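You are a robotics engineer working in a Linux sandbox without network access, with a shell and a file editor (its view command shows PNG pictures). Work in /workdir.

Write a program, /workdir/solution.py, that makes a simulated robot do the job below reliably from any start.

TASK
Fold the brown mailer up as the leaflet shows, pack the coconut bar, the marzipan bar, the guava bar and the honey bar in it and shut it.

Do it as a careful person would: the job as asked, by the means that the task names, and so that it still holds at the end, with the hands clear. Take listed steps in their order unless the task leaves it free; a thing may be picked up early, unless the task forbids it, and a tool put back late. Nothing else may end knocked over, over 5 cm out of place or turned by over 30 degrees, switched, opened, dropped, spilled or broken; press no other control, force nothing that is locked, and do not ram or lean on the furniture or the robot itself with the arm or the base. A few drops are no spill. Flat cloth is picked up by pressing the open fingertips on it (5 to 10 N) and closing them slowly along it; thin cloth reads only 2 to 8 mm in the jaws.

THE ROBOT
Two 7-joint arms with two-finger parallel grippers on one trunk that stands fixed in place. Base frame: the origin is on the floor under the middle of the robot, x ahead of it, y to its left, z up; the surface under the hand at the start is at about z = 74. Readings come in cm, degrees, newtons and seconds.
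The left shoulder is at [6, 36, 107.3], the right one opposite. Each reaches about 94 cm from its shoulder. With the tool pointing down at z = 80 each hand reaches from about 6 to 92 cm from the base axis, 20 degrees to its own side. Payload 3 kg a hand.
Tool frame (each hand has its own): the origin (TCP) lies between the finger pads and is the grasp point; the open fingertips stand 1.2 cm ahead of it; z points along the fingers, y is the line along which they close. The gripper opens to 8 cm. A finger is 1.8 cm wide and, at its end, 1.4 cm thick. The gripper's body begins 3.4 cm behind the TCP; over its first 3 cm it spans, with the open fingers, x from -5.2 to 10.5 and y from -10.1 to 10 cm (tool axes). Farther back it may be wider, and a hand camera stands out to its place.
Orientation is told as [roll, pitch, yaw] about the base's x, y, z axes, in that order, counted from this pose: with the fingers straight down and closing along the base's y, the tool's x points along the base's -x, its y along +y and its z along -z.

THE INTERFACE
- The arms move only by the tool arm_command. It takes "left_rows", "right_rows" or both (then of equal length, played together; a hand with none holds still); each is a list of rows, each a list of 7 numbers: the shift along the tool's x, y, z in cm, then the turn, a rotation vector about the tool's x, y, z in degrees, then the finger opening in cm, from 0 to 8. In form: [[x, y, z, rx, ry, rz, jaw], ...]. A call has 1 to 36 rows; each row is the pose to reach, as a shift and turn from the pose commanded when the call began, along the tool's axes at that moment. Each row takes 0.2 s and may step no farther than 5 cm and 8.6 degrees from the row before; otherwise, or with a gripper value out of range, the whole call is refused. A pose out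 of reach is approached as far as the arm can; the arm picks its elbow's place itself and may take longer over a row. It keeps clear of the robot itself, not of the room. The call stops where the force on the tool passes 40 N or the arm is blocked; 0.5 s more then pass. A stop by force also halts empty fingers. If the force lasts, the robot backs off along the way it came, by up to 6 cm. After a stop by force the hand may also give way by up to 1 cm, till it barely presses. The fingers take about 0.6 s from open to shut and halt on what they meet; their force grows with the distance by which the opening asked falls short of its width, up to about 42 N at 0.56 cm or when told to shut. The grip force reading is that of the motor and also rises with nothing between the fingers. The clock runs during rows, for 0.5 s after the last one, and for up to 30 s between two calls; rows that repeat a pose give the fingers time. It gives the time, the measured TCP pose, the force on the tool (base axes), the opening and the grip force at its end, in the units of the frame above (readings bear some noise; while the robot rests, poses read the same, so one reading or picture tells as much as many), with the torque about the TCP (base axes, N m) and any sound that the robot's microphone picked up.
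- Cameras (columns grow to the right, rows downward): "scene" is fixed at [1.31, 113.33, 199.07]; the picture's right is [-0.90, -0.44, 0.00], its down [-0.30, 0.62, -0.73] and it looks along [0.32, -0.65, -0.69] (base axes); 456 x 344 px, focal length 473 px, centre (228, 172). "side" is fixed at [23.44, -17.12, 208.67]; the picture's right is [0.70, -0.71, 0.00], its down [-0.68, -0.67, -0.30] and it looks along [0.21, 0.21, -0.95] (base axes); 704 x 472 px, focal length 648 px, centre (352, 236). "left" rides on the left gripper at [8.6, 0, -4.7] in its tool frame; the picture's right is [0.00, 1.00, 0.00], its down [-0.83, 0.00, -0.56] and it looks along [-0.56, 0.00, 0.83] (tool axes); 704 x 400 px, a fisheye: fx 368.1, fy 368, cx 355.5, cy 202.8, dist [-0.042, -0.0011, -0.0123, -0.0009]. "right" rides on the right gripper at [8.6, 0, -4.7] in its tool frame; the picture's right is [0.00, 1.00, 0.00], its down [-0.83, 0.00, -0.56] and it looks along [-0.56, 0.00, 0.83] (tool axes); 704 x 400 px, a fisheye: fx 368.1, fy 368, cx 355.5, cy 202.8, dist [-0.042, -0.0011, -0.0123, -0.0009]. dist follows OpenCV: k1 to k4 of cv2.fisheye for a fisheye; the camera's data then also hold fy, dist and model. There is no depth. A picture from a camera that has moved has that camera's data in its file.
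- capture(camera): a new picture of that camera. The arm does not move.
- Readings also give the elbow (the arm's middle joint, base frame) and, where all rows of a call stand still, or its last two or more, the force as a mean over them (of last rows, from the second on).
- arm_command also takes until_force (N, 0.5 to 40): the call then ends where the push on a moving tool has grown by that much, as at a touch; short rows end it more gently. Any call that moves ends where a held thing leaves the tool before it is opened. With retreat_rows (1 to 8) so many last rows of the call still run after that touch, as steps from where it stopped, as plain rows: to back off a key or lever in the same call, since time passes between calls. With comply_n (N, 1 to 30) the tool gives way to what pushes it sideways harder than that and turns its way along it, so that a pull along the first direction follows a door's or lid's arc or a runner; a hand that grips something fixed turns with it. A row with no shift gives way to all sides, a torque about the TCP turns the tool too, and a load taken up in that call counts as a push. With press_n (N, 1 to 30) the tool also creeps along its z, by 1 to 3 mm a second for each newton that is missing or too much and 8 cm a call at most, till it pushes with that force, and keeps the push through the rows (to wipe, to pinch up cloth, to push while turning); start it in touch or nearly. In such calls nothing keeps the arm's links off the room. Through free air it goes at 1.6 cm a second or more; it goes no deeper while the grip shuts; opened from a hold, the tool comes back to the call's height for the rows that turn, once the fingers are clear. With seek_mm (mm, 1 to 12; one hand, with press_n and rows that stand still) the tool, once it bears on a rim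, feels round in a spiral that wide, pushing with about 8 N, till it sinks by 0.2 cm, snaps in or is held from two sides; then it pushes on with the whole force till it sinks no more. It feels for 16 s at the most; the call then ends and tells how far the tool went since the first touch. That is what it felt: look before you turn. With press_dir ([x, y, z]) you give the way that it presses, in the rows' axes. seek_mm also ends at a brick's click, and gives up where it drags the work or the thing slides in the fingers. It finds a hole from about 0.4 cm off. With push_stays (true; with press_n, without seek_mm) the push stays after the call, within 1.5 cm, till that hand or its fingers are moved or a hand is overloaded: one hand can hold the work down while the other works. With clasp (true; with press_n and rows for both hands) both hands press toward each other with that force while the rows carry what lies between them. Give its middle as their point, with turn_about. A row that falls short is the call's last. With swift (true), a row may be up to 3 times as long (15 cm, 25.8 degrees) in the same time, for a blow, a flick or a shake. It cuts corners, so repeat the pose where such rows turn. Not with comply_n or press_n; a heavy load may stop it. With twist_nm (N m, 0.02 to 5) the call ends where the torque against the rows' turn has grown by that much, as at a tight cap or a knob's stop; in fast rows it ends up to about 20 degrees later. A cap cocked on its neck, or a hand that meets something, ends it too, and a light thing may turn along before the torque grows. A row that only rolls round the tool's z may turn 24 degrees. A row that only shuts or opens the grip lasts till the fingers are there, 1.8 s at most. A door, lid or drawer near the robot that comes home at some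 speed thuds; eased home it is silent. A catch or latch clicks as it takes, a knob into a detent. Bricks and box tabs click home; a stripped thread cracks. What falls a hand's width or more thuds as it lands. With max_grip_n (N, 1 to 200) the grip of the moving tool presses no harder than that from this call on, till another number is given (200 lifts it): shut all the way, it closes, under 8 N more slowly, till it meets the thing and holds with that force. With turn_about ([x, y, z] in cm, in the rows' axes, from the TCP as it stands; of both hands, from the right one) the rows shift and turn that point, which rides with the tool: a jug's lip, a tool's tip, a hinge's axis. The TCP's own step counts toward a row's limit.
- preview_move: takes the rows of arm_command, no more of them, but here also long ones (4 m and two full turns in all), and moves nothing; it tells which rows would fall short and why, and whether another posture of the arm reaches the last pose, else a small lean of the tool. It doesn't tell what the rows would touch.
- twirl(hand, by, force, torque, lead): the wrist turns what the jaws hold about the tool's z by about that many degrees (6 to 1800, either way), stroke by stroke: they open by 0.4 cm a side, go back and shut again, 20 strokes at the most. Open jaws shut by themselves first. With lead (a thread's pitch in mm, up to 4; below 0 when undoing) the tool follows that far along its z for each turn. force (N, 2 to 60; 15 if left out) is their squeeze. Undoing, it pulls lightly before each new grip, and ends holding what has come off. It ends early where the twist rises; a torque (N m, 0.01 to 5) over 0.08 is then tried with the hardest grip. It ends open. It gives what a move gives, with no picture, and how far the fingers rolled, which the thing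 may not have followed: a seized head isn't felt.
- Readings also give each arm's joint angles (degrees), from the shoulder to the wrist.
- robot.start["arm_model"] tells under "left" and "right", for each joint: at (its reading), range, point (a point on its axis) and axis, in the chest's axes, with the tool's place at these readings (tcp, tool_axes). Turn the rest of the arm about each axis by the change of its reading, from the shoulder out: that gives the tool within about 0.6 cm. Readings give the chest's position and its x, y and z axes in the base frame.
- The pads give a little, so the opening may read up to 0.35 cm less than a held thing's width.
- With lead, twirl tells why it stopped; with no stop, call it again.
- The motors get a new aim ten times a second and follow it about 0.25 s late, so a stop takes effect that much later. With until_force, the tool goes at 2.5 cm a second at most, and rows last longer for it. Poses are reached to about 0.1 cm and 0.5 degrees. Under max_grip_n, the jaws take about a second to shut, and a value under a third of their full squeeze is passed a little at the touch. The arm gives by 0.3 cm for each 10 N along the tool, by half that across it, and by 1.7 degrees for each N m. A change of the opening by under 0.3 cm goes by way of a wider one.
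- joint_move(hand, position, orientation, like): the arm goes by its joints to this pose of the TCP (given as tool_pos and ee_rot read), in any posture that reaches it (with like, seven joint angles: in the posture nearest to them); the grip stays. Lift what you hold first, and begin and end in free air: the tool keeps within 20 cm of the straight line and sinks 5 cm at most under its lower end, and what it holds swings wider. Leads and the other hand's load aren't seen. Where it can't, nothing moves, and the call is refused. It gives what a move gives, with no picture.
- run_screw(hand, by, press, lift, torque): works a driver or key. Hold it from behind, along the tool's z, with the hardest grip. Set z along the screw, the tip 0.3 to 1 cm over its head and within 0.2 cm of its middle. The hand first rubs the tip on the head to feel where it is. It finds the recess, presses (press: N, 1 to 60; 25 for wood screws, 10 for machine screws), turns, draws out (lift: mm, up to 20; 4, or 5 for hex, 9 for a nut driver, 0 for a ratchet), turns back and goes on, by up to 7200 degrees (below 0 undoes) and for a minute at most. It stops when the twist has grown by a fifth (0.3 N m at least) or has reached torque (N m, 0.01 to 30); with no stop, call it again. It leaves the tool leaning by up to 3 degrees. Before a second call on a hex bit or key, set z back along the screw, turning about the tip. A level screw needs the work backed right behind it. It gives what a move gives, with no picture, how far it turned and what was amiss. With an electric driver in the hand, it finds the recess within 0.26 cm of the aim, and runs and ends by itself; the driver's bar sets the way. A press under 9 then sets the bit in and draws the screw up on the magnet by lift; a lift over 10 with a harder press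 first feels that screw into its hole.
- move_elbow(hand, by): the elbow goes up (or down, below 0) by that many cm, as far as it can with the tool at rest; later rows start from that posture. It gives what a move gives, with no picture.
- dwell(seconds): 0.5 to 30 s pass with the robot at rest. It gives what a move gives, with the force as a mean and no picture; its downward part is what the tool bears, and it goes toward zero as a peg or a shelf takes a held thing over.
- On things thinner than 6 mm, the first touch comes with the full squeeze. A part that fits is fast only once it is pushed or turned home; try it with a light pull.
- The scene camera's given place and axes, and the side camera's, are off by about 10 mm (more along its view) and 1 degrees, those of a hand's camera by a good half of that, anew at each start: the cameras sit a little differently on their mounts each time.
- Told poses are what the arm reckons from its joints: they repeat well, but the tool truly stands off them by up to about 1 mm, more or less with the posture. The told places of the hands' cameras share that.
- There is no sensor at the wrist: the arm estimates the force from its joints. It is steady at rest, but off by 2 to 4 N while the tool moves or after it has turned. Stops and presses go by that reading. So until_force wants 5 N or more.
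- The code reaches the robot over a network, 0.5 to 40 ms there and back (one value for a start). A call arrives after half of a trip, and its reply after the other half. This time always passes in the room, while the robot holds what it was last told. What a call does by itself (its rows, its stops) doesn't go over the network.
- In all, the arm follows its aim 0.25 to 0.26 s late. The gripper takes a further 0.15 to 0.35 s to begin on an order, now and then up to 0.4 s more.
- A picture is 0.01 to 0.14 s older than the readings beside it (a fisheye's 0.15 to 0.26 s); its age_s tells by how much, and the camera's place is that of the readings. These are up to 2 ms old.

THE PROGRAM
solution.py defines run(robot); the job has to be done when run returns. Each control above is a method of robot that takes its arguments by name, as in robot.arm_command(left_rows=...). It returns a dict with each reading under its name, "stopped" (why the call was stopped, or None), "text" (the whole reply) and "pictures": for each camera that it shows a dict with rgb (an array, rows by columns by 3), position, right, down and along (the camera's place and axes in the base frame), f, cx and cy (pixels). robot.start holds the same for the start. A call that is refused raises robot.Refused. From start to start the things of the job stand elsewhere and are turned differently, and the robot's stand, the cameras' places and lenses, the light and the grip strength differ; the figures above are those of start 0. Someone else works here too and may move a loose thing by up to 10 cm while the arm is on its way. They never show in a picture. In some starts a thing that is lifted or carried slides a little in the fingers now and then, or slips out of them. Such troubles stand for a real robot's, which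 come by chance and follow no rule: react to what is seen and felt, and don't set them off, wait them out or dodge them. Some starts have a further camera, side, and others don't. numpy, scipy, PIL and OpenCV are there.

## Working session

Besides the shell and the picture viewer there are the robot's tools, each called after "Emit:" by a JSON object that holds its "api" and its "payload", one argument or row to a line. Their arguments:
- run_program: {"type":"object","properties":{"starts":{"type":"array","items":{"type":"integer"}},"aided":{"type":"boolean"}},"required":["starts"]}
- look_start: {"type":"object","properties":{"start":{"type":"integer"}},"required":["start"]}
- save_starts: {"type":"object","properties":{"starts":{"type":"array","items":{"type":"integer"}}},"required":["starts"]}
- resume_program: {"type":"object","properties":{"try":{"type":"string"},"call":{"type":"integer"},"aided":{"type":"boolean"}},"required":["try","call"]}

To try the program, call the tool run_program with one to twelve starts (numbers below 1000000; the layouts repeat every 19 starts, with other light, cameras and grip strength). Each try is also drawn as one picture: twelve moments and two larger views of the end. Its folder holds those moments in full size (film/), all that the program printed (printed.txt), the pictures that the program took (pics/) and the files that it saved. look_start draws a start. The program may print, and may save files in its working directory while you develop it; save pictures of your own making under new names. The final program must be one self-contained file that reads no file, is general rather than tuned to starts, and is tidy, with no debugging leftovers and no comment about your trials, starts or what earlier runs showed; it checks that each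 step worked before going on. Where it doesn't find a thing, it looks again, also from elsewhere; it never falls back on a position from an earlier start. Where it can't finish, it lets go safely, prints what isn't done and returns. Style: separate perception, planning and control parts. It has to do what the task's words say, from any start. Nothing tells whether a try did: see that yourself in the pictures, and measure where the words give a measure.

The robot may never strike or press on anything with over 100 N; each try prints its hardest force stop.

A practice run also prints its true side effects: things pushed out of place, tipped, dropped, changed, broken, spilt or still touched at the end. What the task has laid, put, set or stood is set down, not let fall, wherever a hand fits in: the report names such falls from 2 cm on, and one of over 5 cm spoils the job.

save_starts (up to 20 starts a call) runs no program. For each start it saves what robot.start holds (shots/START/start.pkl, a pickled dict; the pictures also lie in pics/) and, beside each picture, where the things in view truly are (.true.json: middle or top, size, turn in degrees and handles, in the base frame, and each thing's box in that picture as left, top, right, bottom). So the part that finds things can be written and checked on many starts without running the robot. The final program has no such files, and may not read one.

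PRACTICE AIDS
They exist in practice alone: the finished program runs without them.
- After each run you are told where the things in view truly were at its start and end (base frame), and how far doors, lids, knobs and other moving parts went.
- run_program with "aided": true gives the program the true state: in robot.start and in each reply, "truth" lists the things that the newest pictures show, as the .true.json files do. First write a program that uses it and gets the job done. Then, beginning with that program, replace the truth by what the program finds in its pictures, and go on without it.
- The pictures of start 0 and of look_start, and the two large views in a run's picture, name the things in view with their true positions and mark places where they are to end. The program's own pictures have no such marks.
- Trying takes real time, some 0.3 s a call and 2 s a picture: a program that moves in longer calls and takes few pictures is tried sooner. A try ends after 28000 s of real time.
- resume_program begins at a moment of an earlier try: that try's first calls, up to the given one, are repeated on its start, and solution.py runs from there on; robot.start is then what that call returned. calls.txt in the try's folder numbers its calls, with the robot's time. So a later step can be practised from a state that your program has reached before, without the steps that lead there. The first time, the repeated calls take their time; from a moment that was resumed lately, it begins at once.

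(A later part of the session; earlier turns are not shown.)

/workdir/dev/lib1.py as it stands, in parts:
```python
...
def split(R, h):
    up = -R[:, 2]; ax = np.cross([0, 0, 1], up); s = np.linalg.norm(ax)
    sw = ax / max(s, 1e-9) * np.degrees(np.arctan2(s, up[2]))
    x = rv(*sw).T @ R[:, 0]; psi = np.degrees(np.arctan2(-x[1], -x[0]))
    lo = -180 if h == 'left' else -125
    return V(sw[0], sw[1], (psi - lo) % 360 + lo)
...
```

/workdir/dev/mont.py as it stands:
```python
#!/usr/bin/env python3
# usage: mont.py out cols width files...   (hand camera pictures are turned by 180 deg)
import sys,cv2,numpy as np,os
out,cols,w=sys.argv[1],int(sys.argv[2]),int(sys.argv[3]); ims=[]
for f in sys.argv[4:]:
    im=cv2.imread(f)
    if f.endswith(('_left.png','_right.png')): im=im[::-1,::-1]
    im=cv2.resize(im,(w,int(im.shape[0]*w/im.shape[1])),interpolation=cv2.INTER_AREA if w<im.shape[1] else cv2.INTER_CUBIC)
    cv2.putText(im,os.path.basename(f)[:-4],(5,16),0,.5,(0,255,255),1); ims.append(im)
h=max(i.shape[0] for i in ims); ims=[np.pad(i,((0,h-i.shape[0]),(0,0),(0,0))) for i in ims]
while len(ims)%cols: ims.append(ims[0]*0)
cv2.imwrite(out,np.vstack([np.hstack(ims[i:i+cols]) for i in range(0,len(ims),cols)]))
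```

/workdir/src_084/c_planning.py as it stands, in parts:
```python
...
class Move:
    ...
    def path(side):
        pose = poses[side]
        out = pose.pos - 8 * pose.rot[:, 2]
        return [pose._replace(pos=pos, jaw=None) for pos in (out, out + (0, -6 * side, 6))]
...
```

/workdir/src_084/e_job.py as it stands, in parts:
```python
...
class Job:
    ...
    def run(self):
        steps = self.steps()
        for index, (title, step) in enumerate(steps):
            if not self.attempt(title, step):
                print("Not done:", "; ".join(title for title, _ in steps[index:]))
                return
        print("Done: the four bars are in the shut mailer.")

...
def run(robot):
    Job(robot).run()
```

Emit:
{"api": "run_program", "payload": {
  "starts": [1045,1046,1047,1048,1049,1050,1051,1052,1053,1054]
}}

```text
start 1045: the program ran to its end; ended at 735 s after 374 calls; force stops 0; side effects: none; picture: runs/084_start1045/film.png
truly, at the start (base frame, cm): brown mailer middle [46.9, 6.9, 74.1], turned -70.0 degrees; coconut bar middle [59.1, 29.3, 74.8], turned 174.0 degrees; brown mailer inside top [47.3, 7.1, 74.3], turned -70.0 degrees; marzipan bar middle [47.0, 33.0, 74.8], turned 114.0 degrees; guava bar middle [51.0, -27.0, 74.8], turned 122.0 degrees; honey bar middle [74.7, -16.6, 74.8], turned -131.0 degrees; brown mailer left back ear middle [49.8, 20.5, 74.1], turned to 0.0 degrees (shut 90.0, open 0.0); brown mailer left wall top middle [41.6, 21.1, 74.1], turned to 0.0 degrees (shut 90.0, open 0.0); brown mailer left inner wall middle [40.7, 23.6, 74.1], turned to 0.0 degrees (shut 90.0, open 0.0); brown mailer left outer wall middle [42.6, 18.5, 74.1], turned to -0.0 degrees (shut 90.0, open 0.0);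 brown mailer right inner wall middle [53.1, -9.7, 74.1], turned to 0.0 degrees (shut 90.0, open 0.0); brown mailer left lid wing middle [57.5, 22.0, 74.1], turned to 0.0 degrees (shut 90.0, open 0.0); brown mailer right wall top middle [52.2, -7.2, 74.1], turned to 0.0 degrees (shut 90.0, open 0.0); brown mailer left front ear middle [35.8, 15.3, 74.1], turned to -0.0 degrees (shut 90.0, open 0.0); brown mailer back wall middle [54.0, 9.6, 74.1], turned to -0.0 degrees (shut 90.0, open 0.0); brown mailer right outer wall middle [51.2, -4.6, 74.1], turned to -0.0 degrees (shut 90.0, open 0.0)
truly, at the end (base frame, cm): brown mailer middle [46.8, 0.1, 74.1], turned -89.0 degrees; coconut bar middle [45.9, 5.8, 75.1], turned -178.0 degrees; brown mailer inside top [47.2, 0.1, 74.3], turned -89.0 degrees; marzipan bar middle [45.9, 1.9, 75.1], turned -179.0 degrees; honey bar middle [46.0, -1.7, 75.1], turned -179.0 degrees; brown mailer right wall top middle [47.0, -9.4, 79.1], turned to 90.1 degrees (shut 90.0, open 0.0); brown mailer left wall top middle [46.7, 9.6, 79.0], turned to 90.8 degrees (shut 90.0, open 0.0); brown mailer right front ear middle [43.8, -9.5, 76.7], turned to 89.4 degrees (shut 90.0, open 0.0); brown mailer left front ear middle [43.5, 9.6, 76.7], turned to 89.4 degrees (shut 90.0, open 0.0); brown mailer right outer wall middle [47.0, -9.7, 76.6], turned to 89.4 degrees (shut 90.0, open 0.0); brown mailer left outer wall middle [46.7, 10.0, 76.6], turned to 89.4 degrees (shut 90.0, open 0.0); brown mailer right lid wing middle [47.1, -8.5, 77.1], turned to 91.6 degrees (shut 90.0, open 0.0); brown mailer right inner wall middle [47.0, -9.0, 76.7], turned to 89.1 degrees (shut 90.0, open 0.0); brown mailer left lid wing middle [46.8, 8.7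, 77.1], turned to 93.2 degrees (shut 90.0, open 0.0); brown mailer left inner wall middle [46.7, 9.2, 76.7], turned to 88.4 degrees (shut 90.0, open 0.0); brown mailer right back ear middle [50.0, -9.3, 76.5], turned to 89.4 degrees (shut 90.0, open 0.0)
truly, parts that move: brown mailer left back ear turns from 90 (shut) to 0 (open) degrees: 0 at the start, -2.7 to 155.5 on the way, 89.4 at the end; brown mailer left wall top turns from 90 (shut) to 0 (open) degrees: 0 at the start, -0.5 to 98.3 on the way, 90.8 at the end; brown mailer left inner wall turns from 90 (shut) to 0 (open) degrees: 0 at the start, 0 to 109 on the way, 88.4 at the end; brown mailer left outer wall turns from 90 (shut) to 0 (open) degrees: -0 at the start, -0 to 90.5 on the way, 89.4 at the end; brown mailer right inner wall turns from 90 (shut) to 0 (open) degrees: 0 at the start, 0 to 103.5 on the way, 89.1 at the end; brown mailer left lid wing turns from 90 (shut) to 0 (open) degrees: 0 at the start, 0 to 172 on the way, 93.2 at the end; brown mailer right wall top turns from 90 (shut) to 0 (open) degrees: 0 at the start, 0 to 98.9 on the way, 90.1 at the end; brown mailer left front ear turns from 90 (shut) to 0 (open) degrees: -0 at the start, -0 to 161.9 on the way, 89.4 at the end
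Done: the four bars are in the shut mailer.

start 1046: the program ran to its end; ended at 723 s after 374 calls; force stops 0; side effects: none; picture: runs/084_start1046/film.png
truly, at the start (base frame, cm): brown mailer middle [59.7, -13.2, 74.1], turned -98.0 degrees; coconut bar middle [70.9, 8.3, 74.8], turned 97.0 degrees; brown mailer inside top [60.1, -13.2, 74.3], turned -98.0 degrees; marzipan bar middle [50.9, 5.7, 74.8], turned 156.0 degrees; guava bar middle [71.9, -39.1, 74.8], turned -56.0 degrees; honey bar middle [63.7, -56.6, 74.8], turned 81.0 degrees; brown mailer left inner wall middle [62.1, 4.4, 74.1], turned to 0.0 degrees (shut 90.0, open 0.0); brown mailer left wall top middle [61.7, 1.8, 74.1], turned to 0.0 degrees (shut 90.0, open 0.0); brown mailer left outer wall middle [61.4, -1.0, 74.1], turned to -0.0 degrees (shut 90.0, open 0.0); brown mailer left back ear middle [68.7, -2.6, 74.1], turned to 0.0 degrees (shut 90.0, open 0.0); brown mailer left front ear middle [53.9, -0.6, 74.1], turned to -0.0 degrees (shut 90.0, open 0.0); brown mailer left lid wing middle [76.1, -4.9, 74.1], turned to 0.0 degrees (shut 90.0, open 0.0); brown mailer right inner wall middle [57.2, -30.8, 74.1], turned to 0.0 degrees (shut 90.0, open 0.0); brown mailer right front ear middle [50.7, -23.8, 74.1], turned to -0.0 degrees (shut 90.0, open 0.0); brown mailer right wall top middle [57.6, -28.1, 74.1], turned to 0.0 degrees (shut 90.0, open 0.0); brown mailer right outer wall middle [58.0, -25.4, 74.1], turned to -0.0 degrees (shut 90.0, open 0.0)
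truly, at the end (base frame, cm): brown mailer middle [49.1, 0.5, 74.1], turned -89.0 degrees; coconut bar middle [48.2, 6.1, 75.1], turned -179.0 degrees; brown mailer inside top [49.5, 0.5, 74.3], turned -89.0 degrees; marzipan bar middle [48.1, 2.3, 75.1], turned -179.0 degrees; guava bar middle [48.3, -5.3, 75.1], turned -180.0 degrees; honey bar middle [47.9, -1.4, 75.1], turned 1.0 degrees; brown mailer right wall top middle [49.1, -9.1, 79.1], turned to 90.0 degrees (shut 90.0, open 0.0); brown mailer left wall top middle [49.0, 10.0, 79.1], turned to 90.1 degrees (shut 90.0, open 0.0); brown mailer right front ear middle [45.9, -9.1, 76.7], turned to 89.4 degrees (shut 90.0, open 0.0); brown mailer left front ear middle [45.8, 9.9, 76.7], turned to 89.4 degrees (shut 90.0, open 0.0); brown mailer right outer wall middle [49.1, -9.4, 76.6], turned to 89.4 degrees (shut 90.0, open 0.0); brown mailer left outer wall middle [49.0, 10.3, 76.6], turned to 89.4 degrees (shut 90.0, open 0.0); brown mailer right inner wall middle [49.1, -8.7, 76.7], turned to 89.2 degrees (shut 90.0, open 0.0); brown mailer right lid wing middle [49.4, -8.1, 77.1], turned to 93.3 degrees (shut 90.0, open 0.0); brown mailer left inner wall middle [49.0, 9.6, 76.7], turned to 89.0 degrees (shut 90.0, open 0.0); brown mailer left lid wing middle [49.3, 9.1, 77.1], turned to 93.7 degrees (shut 90.0, open 0.0)
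truly, parts that move: brown mailer left inner wall turns from 90 (shut) to 0 (open) degrees: 0 at the start, 0 to 108.5 on the way, 89 at the end; brown mailer left wall top turns from 90 (shut) to 0 (open) degrees: 0 at the start, -0.5 to 96.8 on the way, 90.1 at the end; brown mailer left outer wall turns from 90 (shut) to 0 (open) degrees: -0 at the start, -0 to 90.3 on the way, 89.4 at the end; brown mailer left back ear turns from 90 (shut) to 0 (open) degrees: 0 at the start, -2.8 to 154.2 on the way, 89.4 at the end; brown mailer left front ear turns from 90 (shut) to 0 (open) degrees: -0 at the start, -0 to 163.6 on the way, 89.4 at the end; brown mailer left lid wing turns from 90 (shut) to 0 (open) degrees: 0 at the start, 0 to 172 on the way, 93.7 at the end; brown mailer right inner wall turns from 90 (shut) to 0 (open) degrees: 0 at the start, 0 to 101.5 on the way, 89.2 at the end; brown mailer right front ear turns from 90 (shut) to 0 (open) degrees: -0 at the start, -0 to 162.6 on the way, 89.4 at the end
The honey bar slipped from the fingers.
Could not pack the honey bar: the bar is not in the box
Done: the four bars are in the shut mailer.

start 1047: the program ran to its end; ended at 771 s after 424 calls; force stops 1, the hardest at 40 N; side effects: none; picture: runs/084_start1047/film.png
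truly, at the start (base frame, cm): brown mailer middle [41.3, -8.8, 74.1], turned 47.0 degrees; coconut bar middle [45.4, 18.2, 74.8], turned -131.0 degrees; brown mailer inside top [41.0, -8.5, 74.3], turned 47.0 degrees; marzipan bar middle [42.6, 32.0, 74.8], turned -54.0 degrees; guava bar middle [33.6, -31.0, 74.8], turned 166.0 degrees; honey bar middle [44.3, -29.1, 74.8], turned -20.0 degrees; brown mailer left front ear middle [38.9, -22.5, 74.1], turned to -0.0 degrees (shut 90.0, open 0.0); brown mailer front wall middle [46.9, -13.9, 74.1], turned to 0.0 degrees (shut 90.0, open 0.0); brown mailer left outer wall middle [33.0, -17.9, 74.1], turned to -0.0 degrees (shut 90.0, open 0.0); brown mailer left wall top middle [31.1, -19.9, 74.1], turned to 0.0 degrees (shut 90.0, open 0.0); brown mailer left inner wall middle [29.3, -21.9, 74.1], turned to 0.0 degrees (shut 90.0, open 0.0); brown mailer right inner wall middle [53.3, 4.3, 74.1], turned to 0.0 degrees (shut 90.0, open 0.0); brown mailer right wall top middle [51.5, 2.3, 74.1], turned to -0.0 degrees (shut 90.0, open 0.0); brown mailer right back ear middle [43.7, 4.9, 74.1], turned to 0.0 degrees (shut 90.0, open 0.0); brown mailer right outer wall middle [49.6, 0.3, 74.1], turned to -0.0 degrees (shut 90.0, open 0.0); brown mailer right lid wing middle [37.2, 9.1, 74.1], turned to 0.0 degrees (shut 90.0, open 0.0)
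truly, at the end (base frame, cm): brown mailer middle [45.6, 0.0, 74.1], turned -88.0 degrees; coconut bar middle [44.2, 5.5, 75.1], turned 3.0 degrees; marzipan bar middle [44.4, 1.6, 75.1], turned 3.0 degrees; guava bar middle [44.7, -5.8, 75.1], turned -178.0 degrees; honey bar middle [44.5, -1.9, 75.1], turned 3.0 degrees; brown mailer right wall top middle [45.9, -9.6, 79.1], turned to 90.0 degrees (shut 90.0, open 0.0); brown mailer left wall top middle [45.2, 9.5, 79.0], turned to 90.7 degrees (shut 90.0, open 0.0); brown mailer right front ear middle [42.7, -9.7, 76.7], turned to 89.4 degrees (shut 90.0, open 0.0); brown mailer left front ear middle [42.0, 9.3, 76.7], turned to 89.4 degrees (shut 90.0, open 0.0); brown mailer right outer wall middle [45.9, -9.9, 76.6], turned to 89.4 degrees (shut 90.0, open 0.0); brown mailer left outer wall middle [45.2, 9.8, 76.6], turned to 89.4 degrees (shut 90.0, open 0.0); brown mailer right lid wing middle [46.1, -8.6, 77.1], turned to 93.1 degrees (shut 90.0, open 0.0); brown mailer right inner wall middle [45.9, -9.2, 76.7], turned to 89.2 degrees (shut 90.0, open 0.0); brown mailer left lid wing middle [45.4, 8.5, 77.1], turned to 93.7 degrees (shut 90.0, open 0.0); brown mailer left inner wall middle [45.2, 9.1, 76.7], turned to 88.4 degrees (shut 90.0, open 0.0); brown mailer left back ear middle [48.1, 9.6, 76.5], turned to 89.4 degrees (shut 90.0, open 0.0)
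truly, parts that move: brown mailer left front ear turns from 90 (shut) to 0 (open) degrees: -0 at the start, -0 to 162.6 on the way, 89.4 at the end; brown mailer front wall turns from 90 (shut) to 0 (open) degrees: 0 at the start, 0 to 100.7 on the way, 83.8 at the end; brown mailer left outer wall turns from 90 (shut) to 0 (open) degrees: -0 at the start, -0.1 to 90.5 on the way, 89.4 at the end; brown mailer left wall top turns from 90 (shut) to 0 (open) degrees: 0 at the start, -0.5 to 97.3 on the way, 90.7 at the end; brown mailer left inner wall turns from 90 (shut) to 0 (open) degrees: 0 at the start, 0 to 111 on the way, 88.4 at the end; brown mailer right inner wall turns from 90 (shut) to 0 (open) degrees: 0 at the start, 0 to 110.7 on the way, 89.2 at the end; brown mailer right wall top turns from 90 (shut) to 0 (open) degrees: -0 at the start, -0 to 97.8 on the way, 90 at the end; brown mailer right back ear turns from 90 (shut) to 0 (open) degrees: 0 at the start, -1.4 to 156.2 on the way, 89.4 at the end
Done: the four bars are in the shut mailer.

start 1048: the program ran to its end; ended at 706 s after 360 calls; force stops 1, the hardest at 40 N; side effects: none; picture: runs/084_start1048/film.png
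truly, at the start (base frame, cm): brown mailer middle [57.6, -8.7, 74.1], turned -105.0 degrees; coconut bar middle [52.0, 15.3, 74.8], turned -114.0 degrees; brown mailer inside top [58.0, -8.8, 74.3], turned -105.0 degrees; marzipan bar middle [60.6, 18.6, 74.8], turned -159.0 degrees; guava bar middle [61.3, -35.2, 74.8], turned -36.0 degrees; honey bar middle [74.5, -35.2, 74.8], turned 25.0 degrees; brown mailer left front ear middle [53.5, 4.6, 74.1], turned to -0.0 degrees (shut 90.0, open 0.0); brown mailer right inner wall middle [52.8, -25.8, 74.1], turned to 0.0 degrees (shut 90.0, open 0.0); brown mailer left inner wall middle [62.3, 8.5, 74.1], turned to 0.0 degrees (shut 90.0, open 0.0); brown mailer right back ear middle [61.7, -21.9, 74.1], turned to 0.0 degrees (shut 90.0, open 0.0); brown mailer right wall top middle [53.6, -23.2, 74.1], turned to 0.0 degrees (shut 90.0, open 0.0); brown mailer left wall top middle [61.6, 5.9, 74.1], turned to 0.0 degrees (shut 90.0, open 0.0); brown mailer right outer wall middle [54.3, -20.5, 74.1], turned to -0.0 degrees (shut 90.0, open 0.0); brown mailer right lid wing middle [69.4, -22.8, 74.1], turned to 0.0 degrees (shut 90.0, open 0.0); brown mailer left outer wall middle [60.9, 3.2, 74.1], turned to -0.0 degrees (shut 90.0, open 0.0); brown mailer right front ear middle [47.3, -18.0, 74.1], turned to -0.0 degrees (shut 90.0, open 0.0)
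truly, at the end (base frame, cm): brown mailer middle [53.4, 1.1, 74.1], turned -89.0 degrees; coconut bar middle [52.4, 6.6, 75.1], turned 2.0 degrees; brown mailer inside top [53.8, 1.1, 74.3], turned -89.0 degrees; guava bar middle [52.4, -4.5, 75.1], turned 1.0 degrees; honey bar middle [52.4, -0.9, 75.1], turned 0.0 degrees; brown mailer right wall top middle [53.5, -8.4, 79.0], turned to 90.6 degrees (shut 90.0, open 0.0); brown mailer left wall top middle [53.3, 10.7, 79.0], turned to 91.4 degrees (shut 90.0, open 0.0); brown mailer right front ear middle [50.3, -8.4, 76.7], turned to 89.4 degrees (shut 90.0, open 0.0); brown mailer left front ear middle [50.1, 10.6, 76.7], turned to 89.4 degrees (shut 90.0, open 0.0); brown mailer right outer wall middle [53.5, -8.7, 76.6], turned to 89.4 degrees (shut 90.0, open 0.0); brown mailer left outer wall middle [53.3, 11.0, 76.6], turned to 89.4 degrees (shut 90.0, open 0.0); brown mailer right inner wall middle [53.5, -8.0, 76.7], turned to 88.6 degrees (shut 90.0, open 0.0); brown mailer left lid wing middle [53.5, 9.7, 77.1], turned to 93.3 degrees (shut 90.0, open 0.0); brown mailer right lid wing middle [53.7, -7.2, 77.1], turned to 100.7 degrees (shut 90.0, open 0.0); brown mailer left inner wall middle [53.3, 10.3, 76.7], turned to 87.8 degrees (shut 90.0, open 0.0); brown mailer right back ear middle [56.5, -8.3, 76.5], turned to 89.4 degrees (shut 90.0, open 0.0)
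truly, parts that move: brown mailer left front ear turns from 90 (shut) to 0 (open) degrees: -0 at the start, -0 to 165 on the way, 89.4 at the end; brown mailer right inner wall turns from 90 (shut) to 0 (open) degrees: 0 at the start, 0 to 108.9 on the way, 88.6 at the end; brown mailer left inner wall turns from 90 (shut) to 0 (open) degrees: 0 at the start, 0 to 110.2 on the way, 87.8 at the end; brown mailer right back ear turns from 90 (shut) to 0 (open) degrees: 0 at the start, -1.3 to 155.7 on the way, 89.4 at the end; brown mailer right wall top turns from 90 (shut) to 0 (open) degrees: 0 at the start, 0 to 98.4 on the way, 90.6 at the end; brown mailer left wall top turns from 90 (shut) to 0 (open) degrees: 0 at the start, -0.5 to 97.1 on the way, 91.4 at the end; brown mailer right outer wall turns from 90 (shut) to 0 (open) degrees: -0 at the start, -0 to 90.5 on the way, 89.4 at the end; brown mailer right lid wing turns from 90 (shut) to 0 (open) degrees: 0 at the start, 0 to 172 on the way, 100.7 at the end
Could not shut the lid: the lid does not go all the way down
Done: the four bars are in the shut mailer.

start 1049: the program ran to its end; ended at 838 s after 466 calls; force stops 7, the hardest at 40 N; side effects: none; picture: runs/084_start1049/film.png
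truly, at the start (base frame, cm): brown mailer middle [49.1, 5.4, 74.1], turned 109.0 degrees; coconut bar middle [46.3, 37.9, 74.8], turned -159.0 degrees; brown mailer inside top [48.7, 5.3, 74.3], turned 109.0 degrees; marzipan bar middle [56.1, 35.6, 74.8], turned -8.0 degrees; guava bar middle [61.3, -23.9, 74.8], turned 163.0 degrees; honey bar middle [41.5, -31.4, 74.8], turned -162.0 degrees; brown mailer right inner wall middle [43.2, 22.2, 74.1], turned to 0.0 degrees (shut 90.0, open 0.0); brown mailer right wall top middle [44.1, 19.7, 74.1], turned to 0.0 degrees (shut 90.0, open 0.0); brown mailer right front ear middle [52.3, 19.0, 74.1], turned to -0.0 degrees (shut 90.0, open 0.0); brown mailer right outer wall middle [45.0, 17.1, 74.1], turned to -0.0 degrees (shut 90.0, open 0.0); brown mailer left inner wall middle [55.0, -11.3, 74.1], turned to -0.0 degrees (shut 90.0, open 0.0); brown mailer left wall top middle [54.1, -8.8, 74.1], turned to -0.0 degrees (shut 90.0, open 0.0); brown mailer left outer wall middle [53.2, -6.2, 74.1], turned to -0.0 degrees (shut 90.0, open 0.0); brown mailer left back ear middle [45.9, -8.1, 74.1], turned to 0.0 degrees (shut 90.0, open 0.0); brown mailer right back ear middle [38.2, 14.0, 74.1], turned to 0.0 degrees (shut 90.0, open 0.0); brown mailer left front ear middle [60.0, -3.1, 74.1], turned to -0.0 degrees (shut 90.0, open 0.0)
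truly, at the end (base frame, cm): brown mailer middle [45.4, 0.2, 74.1], turned -87.0 degrees; coconut bar middle [44.3, 5.7, 75.1], turned -177.0 degrees; brown mailer inside top [45.8, 0.3, 74.3], turned -87.0 degrees; marzipan bar middle [44.5, 1.9, 75.1], turned 3.0 degrees; guava bar middle [44.7, -5.8, 75.1], turned -178.0 degrees; honey bar middle [44.6, -1.9, 75.1], turned -176.0 degrees; brown mailer left wall top middle [45.0, 9.8, 79.1], turned to 89.6 degrees (shut 90.0, open 0.0); brown mailer right wall top middle [45.9, -9.3, 79.1], turned to 90.2 degrees (shut 90.0, open 0.0); brown mailer left front ear middle [41.8, 9.6, 76.7], turned to 89.4 degrees (shut 90.0, open 0.0); brown mailer right front ear middle [42.7, -9.4, 76.7], turned to 89.4 degrees (shut 90.0, open 0.0); brown mailer left outer wall middle [45.0, 10.1, 76.6], turned to 89.4 degrees (shut 90.0, open 0.0); brown mailer right outer wall middle [45.9, -9.6, 76.6], turned to 89.4 degrees (shut 90.0, open 0.0); brown mailer left lid wing middle [45.2, 8.9, 77.1], turned to 92.3 degrees (shut 90.0, open 0.0); brown mailer left inner wall middle [45.0, 9.4, 76.7], turned to 89.5 degrees (shut 90.0, open 0.0); brown mailer right lid wing middle [46.1, -8.3, 77.1], turned to 93.2 degrees (shut 90.0, open 0.0); brown mailer right inner wall middle [45.9, -8.9, 76.7], turned to 89.0 degrees (shut 90.0, open 0.0)
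truly, parts that move: brown mailer right inner wall turns from 90 (shut) to 0 (open) degrees: 0 at the start, 0 to 110.5 on the way, 89 at the end; brown mailer right wall top turns from 90 (shut) to 0 (open) degrees: 0 at the start, 0 to 97.9 on the way, 90.2 at the end; brown mailer right front ear turns from 90 (shut) to 0 (open) degrees: -0 at the start, -0 to 164.8 on the way, 89.4 at the end; brown mailer right outer wall turns from 90 (shut) to 0 (open) degrees: -0 at the start, -0 to 90.3 on the way, 89.4 at the end; brown mailer left inner wall turns from 90 (shut) to 0 (open) degrees: -0 at the start, -0 to 111.1 on the way, 89.5 at the end; brown mailer left wall top turns from 90 (shut) to 0 (open) degrees: -0 at the start, -0.6 to 94.7 on the way, 89.6 at the end; brown mailer left outer wall turns from 90 (shut) to 0 (open) degrees: -0 at the start, -0 to 90.5 on the way, 89.4 at the end; brown mailer left back ear turns from 90 (shut) to 0 (open) degrees: 0 at the start, -3 to 154.1 on the way, 89.4 at the end
Done: the four bars are in the shut mailer.

start 1050: the program ran to its end; ended at 767 s after 402 calls; force stops 1, the hardest at 40 N; side effects: none; picture: runs/084_start1050/film.png
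truly, at the start (base frame, cm): brown mailer middle [65.9, 6.4, 74.1], turned -174.0 degrees; coconut bar middle [56.0, 33.3, 74.8], turned 46.0 degrees; brown mailer inside top [66.0, 6.0, 74.3], turned -174.0 degrees; marzipan bar middle [64.3, 23.5, 74.8], turned 21.0 degrees; guava bar middle [52.6, -34.8, 74.8], turned 80.0 degrees; honey bar middle [61.7, -39.2, 74.8], turned -24.0 degrees; brown mailer tuck flap middle [68.1, -15.6, 74.1], turned to -0.0 degrees (shut 90.0, open 0.0); brown mailer right lid wing middle [57.0, -9.7, 74.1], turned to 0.0 degrees (shut 90.0, open 0.0); brown mailer lid middle [67.4, -8.6, 74.1], turned to -0.0 degrees (shut 90.0, open 0.0); brown mailer right front ear middle [53.5, 12.7, 74.1], turned to -0.0 degrees (shut 90.0, open 0.0); brown mailer left lid wing middle [77.8, -7.7, 74.1], turned to 0.0 degrees (shut 90.0, open 0.0); brown mailer right back ear middle [55.0, -2.2, 74.1], turned to 0.0 degrees (shut 90.0, open 0.0); brown mailer back wall middle [66.7, -1.2, 74.1], turned to -0.0 degrees (shut 90.0, open 0.0); brown mailer front wall middle [65.2, 13.9, 74.1], turned to 0.0 degrees (shut 90.0, open 0.0); brown mailer right outer wall middle [53.7, 5.2, 74.1], turned to -0.0 degrees (shut 90.0, open 0.0); brown mailer right wall top middle [50.9, 4.9, 74.1], turned to 0.0 degrees (shut 90.0, open 0.0)
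truly, at the end (base frame, cm): brown mailer middle [47.6, -0.4, 74.1], turned -92.0 degrees; brown mailer inside top [48.0, -0.4, 74.3], turned -92.0 degrees; marzipan bar middle [46.8, 1.3, 75.1], turned -2.0 degrees; guava bar middle [46.7, -6.4, 75.1], turned -2.0 degrees; brown mailer left wall top middle [47.9, 9.1, 79.1], turned to 89.9 degrees (shut 90.0, open 0.0); brown mailer right wall top middle [47.3, -9.9, 79.1], turned to 89.8 degrees (shut 90.0, open 0.0); brown mailer left front ear middle [44.7, 9.2, 76.7], turned to 89.3 degrees (shut 90.0, open 0.0); brown mailer right front ear middle [44.1, -9.8, 76.7], turned to 89.3 degrees (shut 90.0, open 0.0); brown mailer left outer wall middle [47.9, 9.4, 76.6], turned to 89.4 degrees (shut 90.0, open 0.0); brown mailer right outer wall middle [47.3, -10.3, 76.6], turned to 89.4 degrees (shut 90.0, open 0.0); brown mailer left inner wall middle [47.9, 8.7, 76.7], turned to 89.3 degrees (shut 90.0, open 0.0); brown mailer left lid wing middle [48.2, 8.2, 77.1], turned to 92.2 degrees (shut 90.0, open 0.0); brown mailer right inner wall middle [47.3, -9.6, 76.7], turned to 89.3 degrees (shut 90.0, open 0.0); brown mailer right lid wing middle [47.6, -9.0, 77.1], turned to 94.2 degrees (shut 90.0, open 0.0); brown mailer left back ear middle [50.9, 9.0, 76.5], turned to 89.4 degrees (shut 90.0, open 0.0); brown mailer right back ear middle [50.3, -10.0, 76.5], turned to 89.4 degrees (shut 90.0, open 0.0)
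truly, parts that move: brown mailer tuck flap turns from 90 (shut) to 0 (open) degrees: -0 at the start, -0 to 96.7 on the way, 84.1 at the end; brown mailer right lid wing turns from 90 (shut) to 0 (open) degrees: 0 at the start, 0 to 172 on the way, 94.2 at the end; brown mailer lid turns from 90 (shut) to 0 (open) degrees: -0 at the start, -0.9 to 94.7 on the way, 94.6 at the end; brown mailer right front ear turns from 90 (shut) to 0 (open) degrees: -0 at the start, -0 to 165 on the way, 89.3 at the end; brown mailer left lid wing turns from 90 (shut) to 0 (open) degrees: 0 at the start, 0 to 172 on the way, 92.2 at the end; brown mailer right back ear turns from 90 (shut) to 0 (open) degrees: 0 at the start, -1.4 to 155.7 on the way, 89.4 at the end; brown mailer back wall turns from 90 (shut) to 0 (open) degrees: -0 at the start, -0.1 to 88.2 on the way, 88 at the end; brown mailer front wall turns from 90 (shut) to 0 (open) degrees: 0 at the start, 0 to 100.9 on the way, 83.6 at the end
The coconut bar slipped from the fingers.
Could not pack the coconut bar: the bar is not in the box
Done: the four bars are in the shut mailer.

start 1051: the program ran to its end; ended at 688 s after 346 calls; force stops 0; side effects: none; picture: runs/084_start1051/film.png
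truly, at the start (base frame, cm): brown mailer middle [45.6, -0.2, 74.1], turned -73.0 degrees; coconut bar middle [50.8, 27.7, 74.8], turned -127.0 degrees; brown mailer inside top [45.9, -0.1, 74.3], turned -73.0 degrees; marzipan bar middle [60.8, 32.0, 74.8], turned -99.0 degrees; guava bar middle [42.4, -32.3, 74.8], turned -128.0 degrees; honey bar middle [69.5, -11.4, 74.8], turned -112.0 degrees; brown mailer left back ear middle [49.4, 13.1, 74.1], turned to 0.0 degrees (shut 90.0, open 0.0); brown mailer left lid wing middle [57.1, 14.1, 74.1], turned to 0.0 degrees (shut 90.0, open 0.0); brown mailer right inner wall middle [50.6, -17.3, 74.1], turned to 0.0 degrees (shut 90.0, open 0.0); brown mailer left inner wall middle [40.5, 16.8, 74.1], turned to 0.0 degrees (shut 90.0, open 0.0); brown mailer left wall top middle [41.3, 14.2, 74.1], turned to 0.0 degrees (shut 90.0, open 0.0); brown mailer left outer wall middle [42.0, 11.6, 74.1], turned to -0.0 degrees (shut 90.0, open 0.0); brown mailer right wall top middle [49.9, -14.7, 74.1], turned to 0.0 degrees (shut 90.0, open 0.0); brown mailer right outer wall middle [49.1, -12.0, 74.1], turned to -0.0 degrees (shut 90.0, open 0.0); brown mailer back wall middle [52.9, 1.9, 74.1], turned to -0.0 degrees (shut 90.0, open 0.0); brown mailer right back ear middle [56.0, -9.3, 74.1], turned to 0.0 degrees (shut 90.0, open 0.0)
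truly, at the end (base frame, cm): brown mailer middle [43.4, -0.7, 74.1], turned -92.0 degrees; coconut bar middle [42.5, 4.8, 75.1], turned -2.0 degrees; brown mailer inside top [43.8, -0.8, 74.3], turned -92.0 degrees; marzipan bar middle [42.4, 1.0, 75.1], turned -2.0 degrees; guava bar middle [42.4, -6.5, 75.1], turned 178.0 degrees; honey bar middle [42.5, -2.7, 75.1], turned 176.0 degrees; brown mailer left wall top middle [43.7, 8.8, 79.1], turned to 89.8 degrees (shut 90.0, open 0.0); brown mailer right wall top middle [43.0, -10.3, 79.1], turned to 89.7 degrees (shut 90.0, open 0.0); brown mailer left front ear middle [40.5, 8.9, 76.7], turned to 89.4 degrees (shut 90.0, open 0.0); brown mailer right front ear middle [39.8, -10.1, 76.7], turned to 89.3 degrees (shut 90.0, open 0.0); brown mailer left outer wall middle [43.7, 9.1, 76.6], turned to 89.4 degrees (shut 90.0, open 0.0); brown mailer right outer wall middle [43.0, -10.6, 76.6], turned to 89.4 degrees (shut 90.0, open 0.0); brown mailer left lid wing middle [43.9, 7.9, 77.1], turned to 91.6 degrees (shut 90.0, open 0.0); brown mailer left inner wall middle [43.7, 8.4, 76.7], turned to 89.4 degrees (shut 90.0, open 0.0); brown mailer right inner wall middle [43.1, -9.9, 76.7], turned to 89.4 degrees (shut 90.0, open 0.0); brown mailer right lid wing middle [43.3, -9.3, 77.1], turned to 93.6 degrees (shut 90.0, open 0.0)
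truly, parts that move: brown mailer left back ear turns from 90 (shut) to 0 (open) degrees: 0 at the start, -2 to 154.9 on the way, 89.4 at the end; brown mailer left lid wing turns from 90 (shut) to 0 (open) degrees: 0 at the start, 0 to 172 on the way, 91.6 at the end; brown mailer right inner wall turns from 90 (shut) to 0 (open) degrees: 0 at the start, 0 to 112 on the way, 89.4 at the end; brown mailer left inner wall turns from 90 (shut) to 0 (open) degrees: 0 at the start, 0 to 108.7 on the way, 89.4 at the end; brown mailer left wall top turns from 90 (shut) to 0 (open) degrees: 0 at the start, -0.6 to 97.3 on the way, 89.8 at the end; brown mailer left outer wall turns from 90 (shut) to 0 (open) degrees: -0 at the start, -0 to 90.5 on the way, 89.4 at the end; brown mailer right wall top turns from 90 (shut) to 0 (open) degrees: 0 at the start, 0 to 98.3 on the way, 89.7 at the end; brown mailer right outer wall turns from 90 (shut) to 0 (open) degrees: -0 at the start, -0 to 90.5 on the way, 89.4 at the end
Done: the four bars are in the shut mailer.

start 1052: the program ran to its end; ended at 768 s after 413 calls; force stops 0; side effects: none; picture: runs/084_start1052/film.png
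truly, at the start (base frame, cm): brown mailer middle [66.9, 3.1, 74.1], turned 146.0 degrees; coconut bar middle [60.8, 23.6, 74.8], turned -45.0 degrees; brown mailer inside top [66.6, 2.8, 74.3], turned 146.0 degrees; marzipan bar middle [49.0, 26.3, 74.8], turned 176.0 degrees; guava bar middle [55.6, -30.9, 74.8], turned -156.0 degrees; honey bar middle [68.7, -31.0, 74.8], turned -139.0 degrees; brown mailer tuck flap middle [54.4, -15.1, 74.1], turned to -0.0 degrees (shut 90.0, open 0.0); brown mailer right front ear middle [61.4, 15.9, 74.1], turned to -0.0 degrees (shut 90.0, open 0.0); brown mailer right inner wall middle [52.2, 13.2, 74.1], turned to 0.0 degrees (shut 90.0, open 0.0); brown mailer right wall top middle [54.4, 11.6, 74.1], turned to 0.0 degrees (shut 90.0, open 0.0); brown mailer right outer wall middle [56.7, 10.1, 74.1], turned to -0.0 degrees (shut 90.0, open 0.0); brown mailer lid middle [58.4, -9.3, 74.1], turned to -0.0 degrees (shut 90.0, open 0.0); brown mailer right lid wing middle [49.7, -3.5, 74.1], turned to 0.0 degrees (shut 90.0, open 0.0); brown mailer left lid wing middle [66.9, -15.3, 74.1], turned to 0.0 degrees (shut 90.0, open 0.0); brown mailer right back ear middle [53.0, 3.6, 74.1], turned to 0.0 degrees (shut 90.0, open 0.0); brown mailer front wall middle [71.1, 9.4, 74.1], turned to 0.0 degrees (shut 90.0, open 0.0)
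truly, at the end (base frame, cm): brown mailer middle [49.4, -0.2, 74.1], turned -93.0 degrees; coconut bar middle [48.4, 5.6, 75.1], turned -3.0 degrees; brown mailer inside top [49.8, -0.2, 74.3], turned -93.0 degrees; marzipan bar middle [48.2, 1.7, 75.1], turned 177.0 degrees; honey bar middle [48.3, -2.1, 75.1], turned 177.0 degrees; brown mailer left wall top middle [49.9, 9.4, 79.1], turned to 89.8 degrees (shut 90.0, open 0.0); brown mailer right wall top middle [48.8, -9.7, 79.0], turned to 91.2 degrees (shut 90.0, open 0.0); brown mailer left front ear middle [46.7, 9.5, 76.7], turned to 89.4 degrees (shut 90.0, open 0.0); brown mailer right front ear middle [45.6, -9.5, 76.7], turned to 89.4 degrees (shut 90.0, open 0.0); brown mailer left outer wall middle [49.9, 9.7, 76.6], turned to 89.4 degrees (shut 90.0, open 0.0); brown mailer right outer wall middle [48.8, -10.0, 76.6], turned to 89.4 degrees (shut 90.0, open 0.0); brown mailer left inner wall middle [49.9, 9.0, 76.7], turned to 89.4 degrees (shut 90.0, open 0.0); brown mailer left lid wing middle [50.2, 8.4, 77.1], turned to 93.6 degrees (shut 90.0, open 0.0); brown mailer right inner wall middle [48.8, -9.3, 76.7], turned to 87.9 degrees (shut 90.0, open 0.0); brown mailer right lid wing middle [49.2, -8.8, 77.1], turned to 93.3 degrees (shut 90.0, open 0.0); brown mailer left back ear middle [52.9, 9.2, 76.5], turned to 89.4 degrees (shut 90.0, open 0.0)
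truly, parts that move: brown mailer tuck flap turns from 90 (shut) to 0 (open) degrees: -0 at the start, -0 to 93.4 on the way, 84.1 at the end; brown mailer right front ear turns from 90 (shut) to 0 (open) degrees: -0 at the start, -0 to 165.5 on the way, 89.4 at the end; brown mailer right inner wall turns from 90 (shut) to 0 (open) degrees: 0 at the start, 0 to 99.1 on the way, 87.9 at the end; brown mailer right wall top turns from 90 (shut) to 0 (open) degrees: 0 at the start, 0 to 99 on the way, 91.2 at the end; brown mailer right outer wall turns from 90 (shut) to 0 (open) degrees: -0 at the start, -0 to 90.5 on the way, 89.4 at the end; brown mailer lid turns from 90 (shut) to 0 (open) degrees: -0 at the start, -0.3 to 94.7 on the way, 94.7 at the end; brown mailer right lid wing turns from 90 (shut) to 0 (open) degrees: 0 at the start, 0 to 172 on the way, 93.3 at the end; brown mailer left lid wing turns from 90 (shut) to 0 (open) degrees: 0 at the start, 0 to 172 on the way, 93.6 at the end
Done: the four bars are in the shut mailer.

start 1053: the program ran to its end; ended at 723 s after 380 calls; force stops 0; side effects: none; picture: runs/084_start1053/film.png
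truly, at the start (base frame, cm): brown mailer middle [46.1, -14.5, 74.1], turned -105.0 degrees; coconut bar middle [52.9, 11.8, 74.8], turned 46.0 degrees; brown mailer inside top [46.5, -14.6, 74.3], turned -105.0 degrees; marzipan bar middle [43.3, 19.9, 74.8], turned -6.0 degrees; guava bar middle [61.6, -41.0, 74.8], turned -107.0 degrees; honey bar middle [37.1, -41.1, 74.8], turned -90.0 degrees; brown mailer left inner wall middle [50.8, 2.7, 74.1], turned to 0.0 degrees (shut 90.0, open 0.0); brown mailer left wall top middle [50.1, 0.1, 74.1], turned to 0.0 degrees (shut 90.0, open 0.0); brown mailer left back ear middle [56.4, -5.2, 74.1], turned to 0.0 degrees (shut 90.0, open 0.0); brown mailer left outer wall middle [49.3, -2.6, 74.1], turned to -0.0 degrees (shut 90.0, open 0.0); brown mailer left lid wing middle [63.5, -8.4, 74.1], turned to 0.0 degrees (shut 90.0, open 0.0); brown mailer right inner wall middle [41.4, -31.6, 74.1], turned to 0.0 degrees (shut 90.0, open 0.0); leaflet middle [86.6, -5.5, 87.3], turned -81.0 degrees; brown mailer right wall top middle [42.1, -29.0, 74.1], turned to 0.0 degrees (shut 90.0, open 0.0); brown mailer left front ear middle [42.0, -1.2, 74.1], turned to -0.0 degrees (shut 90.0, open 0.0); brown mailer right outer wall middle [42.8, -26.3, 74.1], turned to -0.0 degrees (shut 90.0, open 0.0)
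truly, at the end (base frame, cm): brown mailer middle [46.5, 0.3, 74.1], turned -87.0 degrees; coconut bar middle [45.4, 5.8, 75.1], turned -177.0 degrees; brown mailer inside top [46.9, 0.3, 74.3], turned -87.0 degrees; marzipan bar middle [45.6, 2.0, 75.1], turned 4.0 degrees; guava bar middle [45.8, -5.5, 75.1], turned -176.0 degrees; honey bar middle [45.7, -1.8, 75.1], turned -177.0 degrees; brown mailer left wall top middle [46.0, 9.8, 79.0], turned to 90.8 degrees (shut 90.0, open 0.0); brown mailer right wall top middle [47.1, -9.2, 79.0], turned to 90.7 degrees (shut 90.0, open 0.0); brown mailer left front ear middle [42.8, 9.6, 76.7], turned to 89.4 degrees (shut 90.0, open 0.0); brown mailer right front ear middle [43.9, -9.4, 76.7], turned to 89.4 degrees (shut 90.0, open 0.0); brown mailer left outer wall middle [46.0, 10.1, 76.6], turned to 89.4 degrees (shut 90.0, open 0.0); brown mailer right outer wall middle [47.1, -9.6, 76.6], turned to 89.4 degrees (shut 90.0, open 0.0); brown mailer left lid wing middle [46.3, 8.9, 77.1], turned to 93.3 degrees (shut 90.0, open 0.0); brown mailer left inner wall middle [46.0, 9.4, 76.7], turned to 88.4 degrees (shut 90.0, open 0.0); brown mailer right inner wall middle [47.0, -8.9, 76.7], turned to 88.4 degrees (shut 90.0, open 0.0); brown mailer right lid wing middle [47.3, -8.1, 77.1], turned to 100.4 degrees (shut 90.0, open 0.0)
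truly, parts that move: brown mailer left inner wall turns from 90 (shut) to 0 (open) degrees: 0 at the start, 0 to 110.1 on the way, 88.4 at the end; brown mailer left wall top turns from 90 (shut) to 0 (open) degrees: 0 at the start, -0.6 to 97.7 on the way, 90.8 at the end; brown mailer left back ear turns from 90 (shut) to 0 (open) degrees: 0 at the start, -2.3 to 153.9 on the way, 89.4 at the end; brown mailer left outer wall turns from 90 (shut) to 0 (open) degrees: -0 at the start, -0 to 90.5 on the way, 89.4 at the end; brown mailer left lid wing turns from 90 (shut) to 0 (open) degrees: 0 at the start, 0 to 172 on the way, 93.3 at the end; brown mailer right inner wall turns from 90 (shut) to 0 (open) degrees: 0 at the start, 0 to 110.9 on the way, 88.4 at the end; brown mailer right wall top turns from 90 (shut) to 0 (open) degrees: 0 at the start, 0 to 97.9 on the way, 90.7 at the end; brown mailer left front ear turns from 90 (shut) to 0 (open) degrees: -0 at the start, -0 to 164.9 on the way, 89.4 at the end
Done: the four bars are in the shut mailer.

start 1054: the program ran to its end; ended at 752 s after 397 calls; force stops 1, the hardest at 40 N; side effects: none; picture: runs/084_start1054/film.png
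truly, at the start (base frame, cm): brown mailer middle [43.7, -5.3, 74.1], turned -124.0 degrees; coconut bar middle [40.2, 16.8, 74.8], turned -13.0 degrees; brown mailer inside top [44.0, -5.5, 74.3], turned -124.0 degrees; marzipan bar middle [69.1, 21.7, 74.8], turned 66.0 degrees; guava bar middle [36.6, -29.4, 74.8], turned -3.0 degrees; honey bar middle [67.3, -27.9, 74.8], turned -25.0 degrees; brown mailer left inner wall middle [53.7, 9.4, 74.1], turned to 0.0 degrees (shut 90.0, open 0.0); brown mailer left wall top middle [52.2, 7.2, 74.1], turned to 0.0 degrees (shut 90.0, open 0.0); brown mailer left outer wall middle [50.6, 4.9, 74.1], turned to -0.0 degrees (shut 90.0, open 0.0); brown mailer left back ear middle [56.5, 0.2, 74.1], turned to 0.0 degrees (shut 90.0, open 0.0); leaflet middle [87.5, -2.0, 87.3], turned -82.0 degrees; brown mailer right lid wing middle [50.3, -22.5, 74.1], turned to 0.0 degrees (shut 90.0, open 0.0); brown mailer left front ear middle [44.2, 8.6, 74.1], turned to -0.0 degrees (shut 90.0, open 0.0); brown mailer left lid wing middle [62.1, -5.2, 74.1], turned to 0.0 degrees (shut 90.0, open 0.0); brown mailer right back ear middle [43.2, -19.1, 74.1], turned to 0.0 degrees (shut 90.0, open 0.0); brown mailer tuck flap middle [61.9, -17.8, 74.1], turned to -0.0 degrees (shut 90.0, open 0.0)
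truly, at the end (base frame, cm): brown mailer middle [46.4, 0.5, 74.1], turned -88.0 degrees; coconut bar middle [45.2, 6.1, 75.1], turned 1.0 degrees; brown mailer inside top [46.8, 0.5, 74.3], turned -88.0 degrees; marzipan bar middle [45.4, 2.2, 75.1], turned -178.0 degrees; guava bar middle [45.7, -5.2, 75.1], turned 3.0 degrees; honey bar middle [45.5, -1.4, 75.1], turned 2.0 degrees; brown mailer right wall top middle [46.7, -9.1, 79.0], turned to 90.9 degrees (shut 90.0, open 0.0); brown mailer left wall top middle [46.1, 10.0, 79.1], turned to 89.9 degrees (shut 90.0, open 0.0); brown mailer right front ear middle [43.5, -9.1, 76.7], turned to 89.4 degrees (shut 90.0, open 0.0); brown mailer left front ear middle [42.9, 9.9, 76.7], turned to 89.4 degrees (shut 90.0, open 0.0); brown mailer right outer wall middle [46.7, -9.4, 76.6], turned to 89.4 degrees (shut 90.0, open 0.0); brown mailer left outer wall middle [46.1, 10.3, 76.6], turned to 89.4 degrees (shut 90.0, open 0.0); brown mailer right lid wing middle [46.8, -8.1, 77.1], turned to 93.4 degrees (shut 90.0, open 0.0); brown mailer right inner wall middle [46.7, -8.7, 76.7], turned to 88.3 degrees (shut 90.0, open 0.0); brown mailer left lid wing middle [46.3, 9.0, 77.1], turned to 94.2 degrees (shut 90.0, open 0.0); brown mailer left inner wall middle [46.1, 9.6, 76.7], turned to 89.3 degrees (shut 90.0, open 0.0)
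truly, parts that move: brown mailer left inner wall turns from 90 (shut) to 0 (open) degrees: 0 at the start, 0 to 110 on the way, 89.3 at the end; brown mailer left wall top turns from 90 (shut) to 0 (open) degrees: 0 at the start, -0.6 to 97.7 on the way, 89.9 at the end; brown mailer left outer wall turns from 90 (shut) to 0 (open) degrees: -0 at the start, -0 to 90.5 on the way, 89.4 at the end; brown mailer left back ear turns from 90 (shut) to 0 (open) degrees: 0 at the start, -3.2 to 154.2 on the way, 89.4 at the end; brown mailer right lid wing turns from 90 (shut) to 0 (open) degrees: 0 at the start, 0 to 172 on the way, 93.4 at the end; brown mailer left front ear turns from 90 (shut) to 0 (open) degrees: -0 at the start, -0 to 164.7 on the way, 89.4 at the end; brown mailer left lid wing turns from 90 (shut) to 0 (open) degrees: 0 at the start, 0 to 172 on the way, 94.2 at the end; brown mailer right back ear turns from 90 (shut) to 0 (open) degrees: 0 at the start, -1.4 to 157.7 on the way, 89.4 at the end
Done: the four bars are in the shut mailer.
```

```bash
cd /workdir && ls runs/084_start1050 runs/084_start1050/film; ls runs/084_start1050/pics/*.png | tail -30 | xargs -n1 basename | tr '\n' ' '; tail -22 runs/084_start1048/calls.txt | cut -c1-260; F=""; for s in $(seq 1045 1054); do F="$F $(ls runs/084_start$s/pics/*left.png | tail -1)"; done; python3 dev/mont.py dev/end084.png 4 440 $F
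```

```text
runs/084_start1050:
calls.txt
film
film.png
pics
printed.txt
solution.py

runs/084_start1050/film:
00_0s.png
01_32s.png
02_73s.png
03_105s.png
04_143s.png
05_177s.png
06_253s.png
07_315s.png
08_393s.png
09_491s.png
10_689s.png
11_767s.png
343_left.png 346_left.png 347_right.png 351_right.png 361_left.png 362_right.png 363_right.png 366_left.png 367_right.png 371_right.png 381_left.png 382_right.png 383_right.png 385_left.png 386_right.png 388_left.png 389_right.png 398_right.png 405_right.png 410_left.png 411_right.png 421_left.png 425_left.png 426_right.png 429_left.png 430_right.png 442_left.png 443_right.png 449_left.png 450_right.png 339 669.1 s arm_command
340 670.8 s arm_command
341 673.1 s arm_command
342 674.5 s arm_command
343 676.6 s arm_command
344 677.6 s joint_move
345 677.6 s capture
346 677.7 s capture
347 680.9 s arm_command
348 685.3 s arm_command
349 686.6 s arm_command
350 687.9 s arm_command
351 691.2 s arm_command
352 693.8 s arm_command
353 693.8 s capture
354 693.9 s capture
355 697.0 s arm_command
356 701.7 s arm_command
357 703.1 s arm_command
358 705.6 s arm_command
359 705.6 s capture
360 705.7 s capture
```

View /workdir/dev/end084.png

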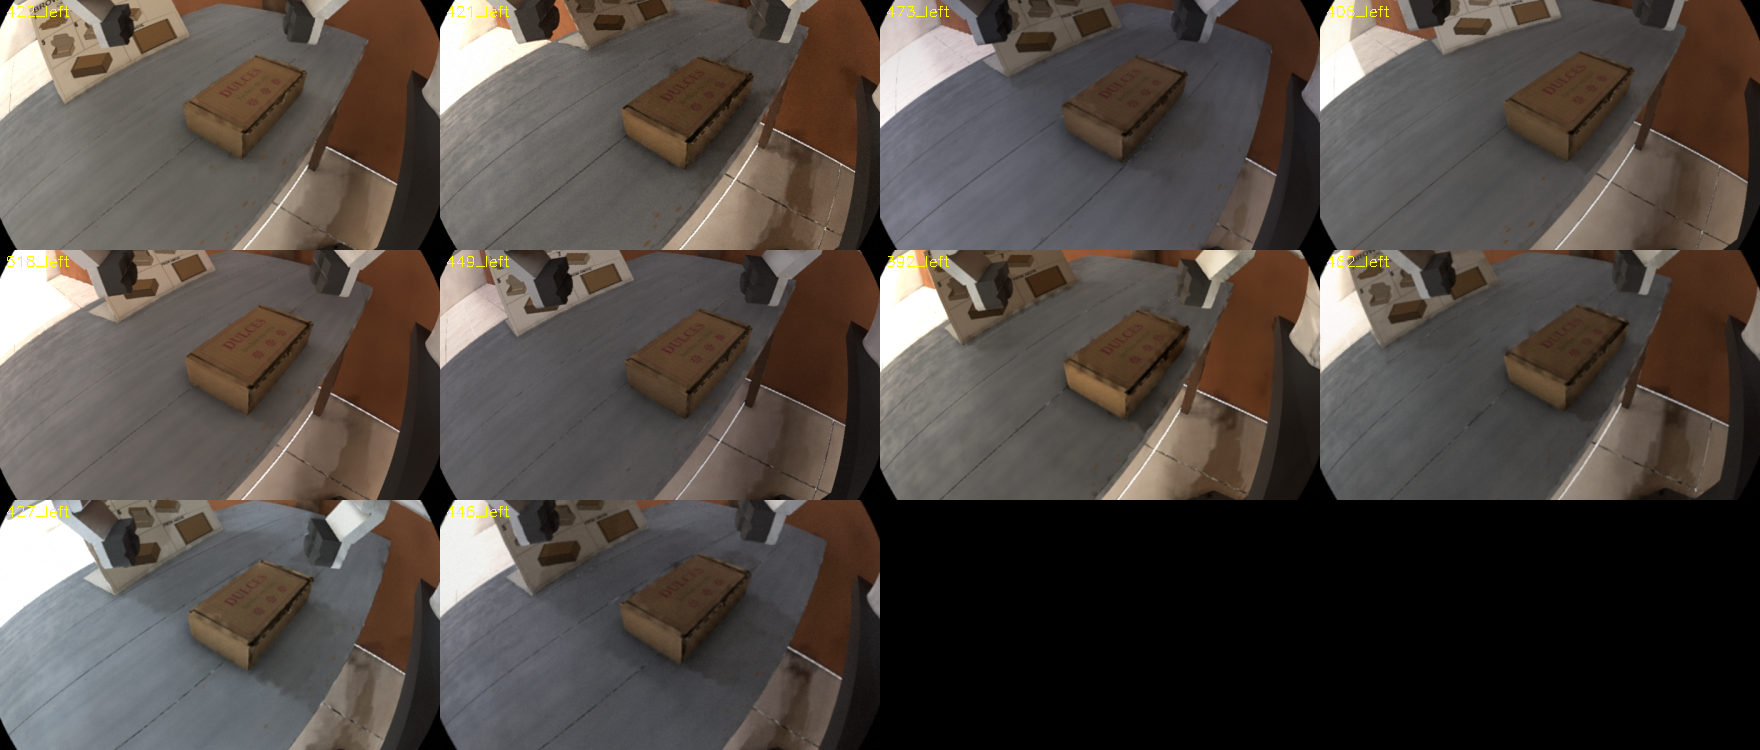

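```bash
cd /workdir && cat > dev/lastin.py <<'E'
import sys,glob,os,re,subprocess
fs=[]
for d in sorted(glob.glob(f'/workdir/runs/{sys.argv[1]}_*')):
    n={int(os.path.basename(f).split('_')[0]):f for f in glob.glob(d+'/pics/*.png')}
    k=[i for i in sorted(n) if i-1 in n and i-2 in n and 'left' in n[i-2] and 'right' in n[i-1]][-1]
    fs.append(n[k])
subprocess.run(['python3','/workdir/dev/mont.py',f'/workdir/dev/in{sys.argv[1]}.png','4','440',*fs])
E
python3 dev/lastin.py 084
```

```text
(no output)
```

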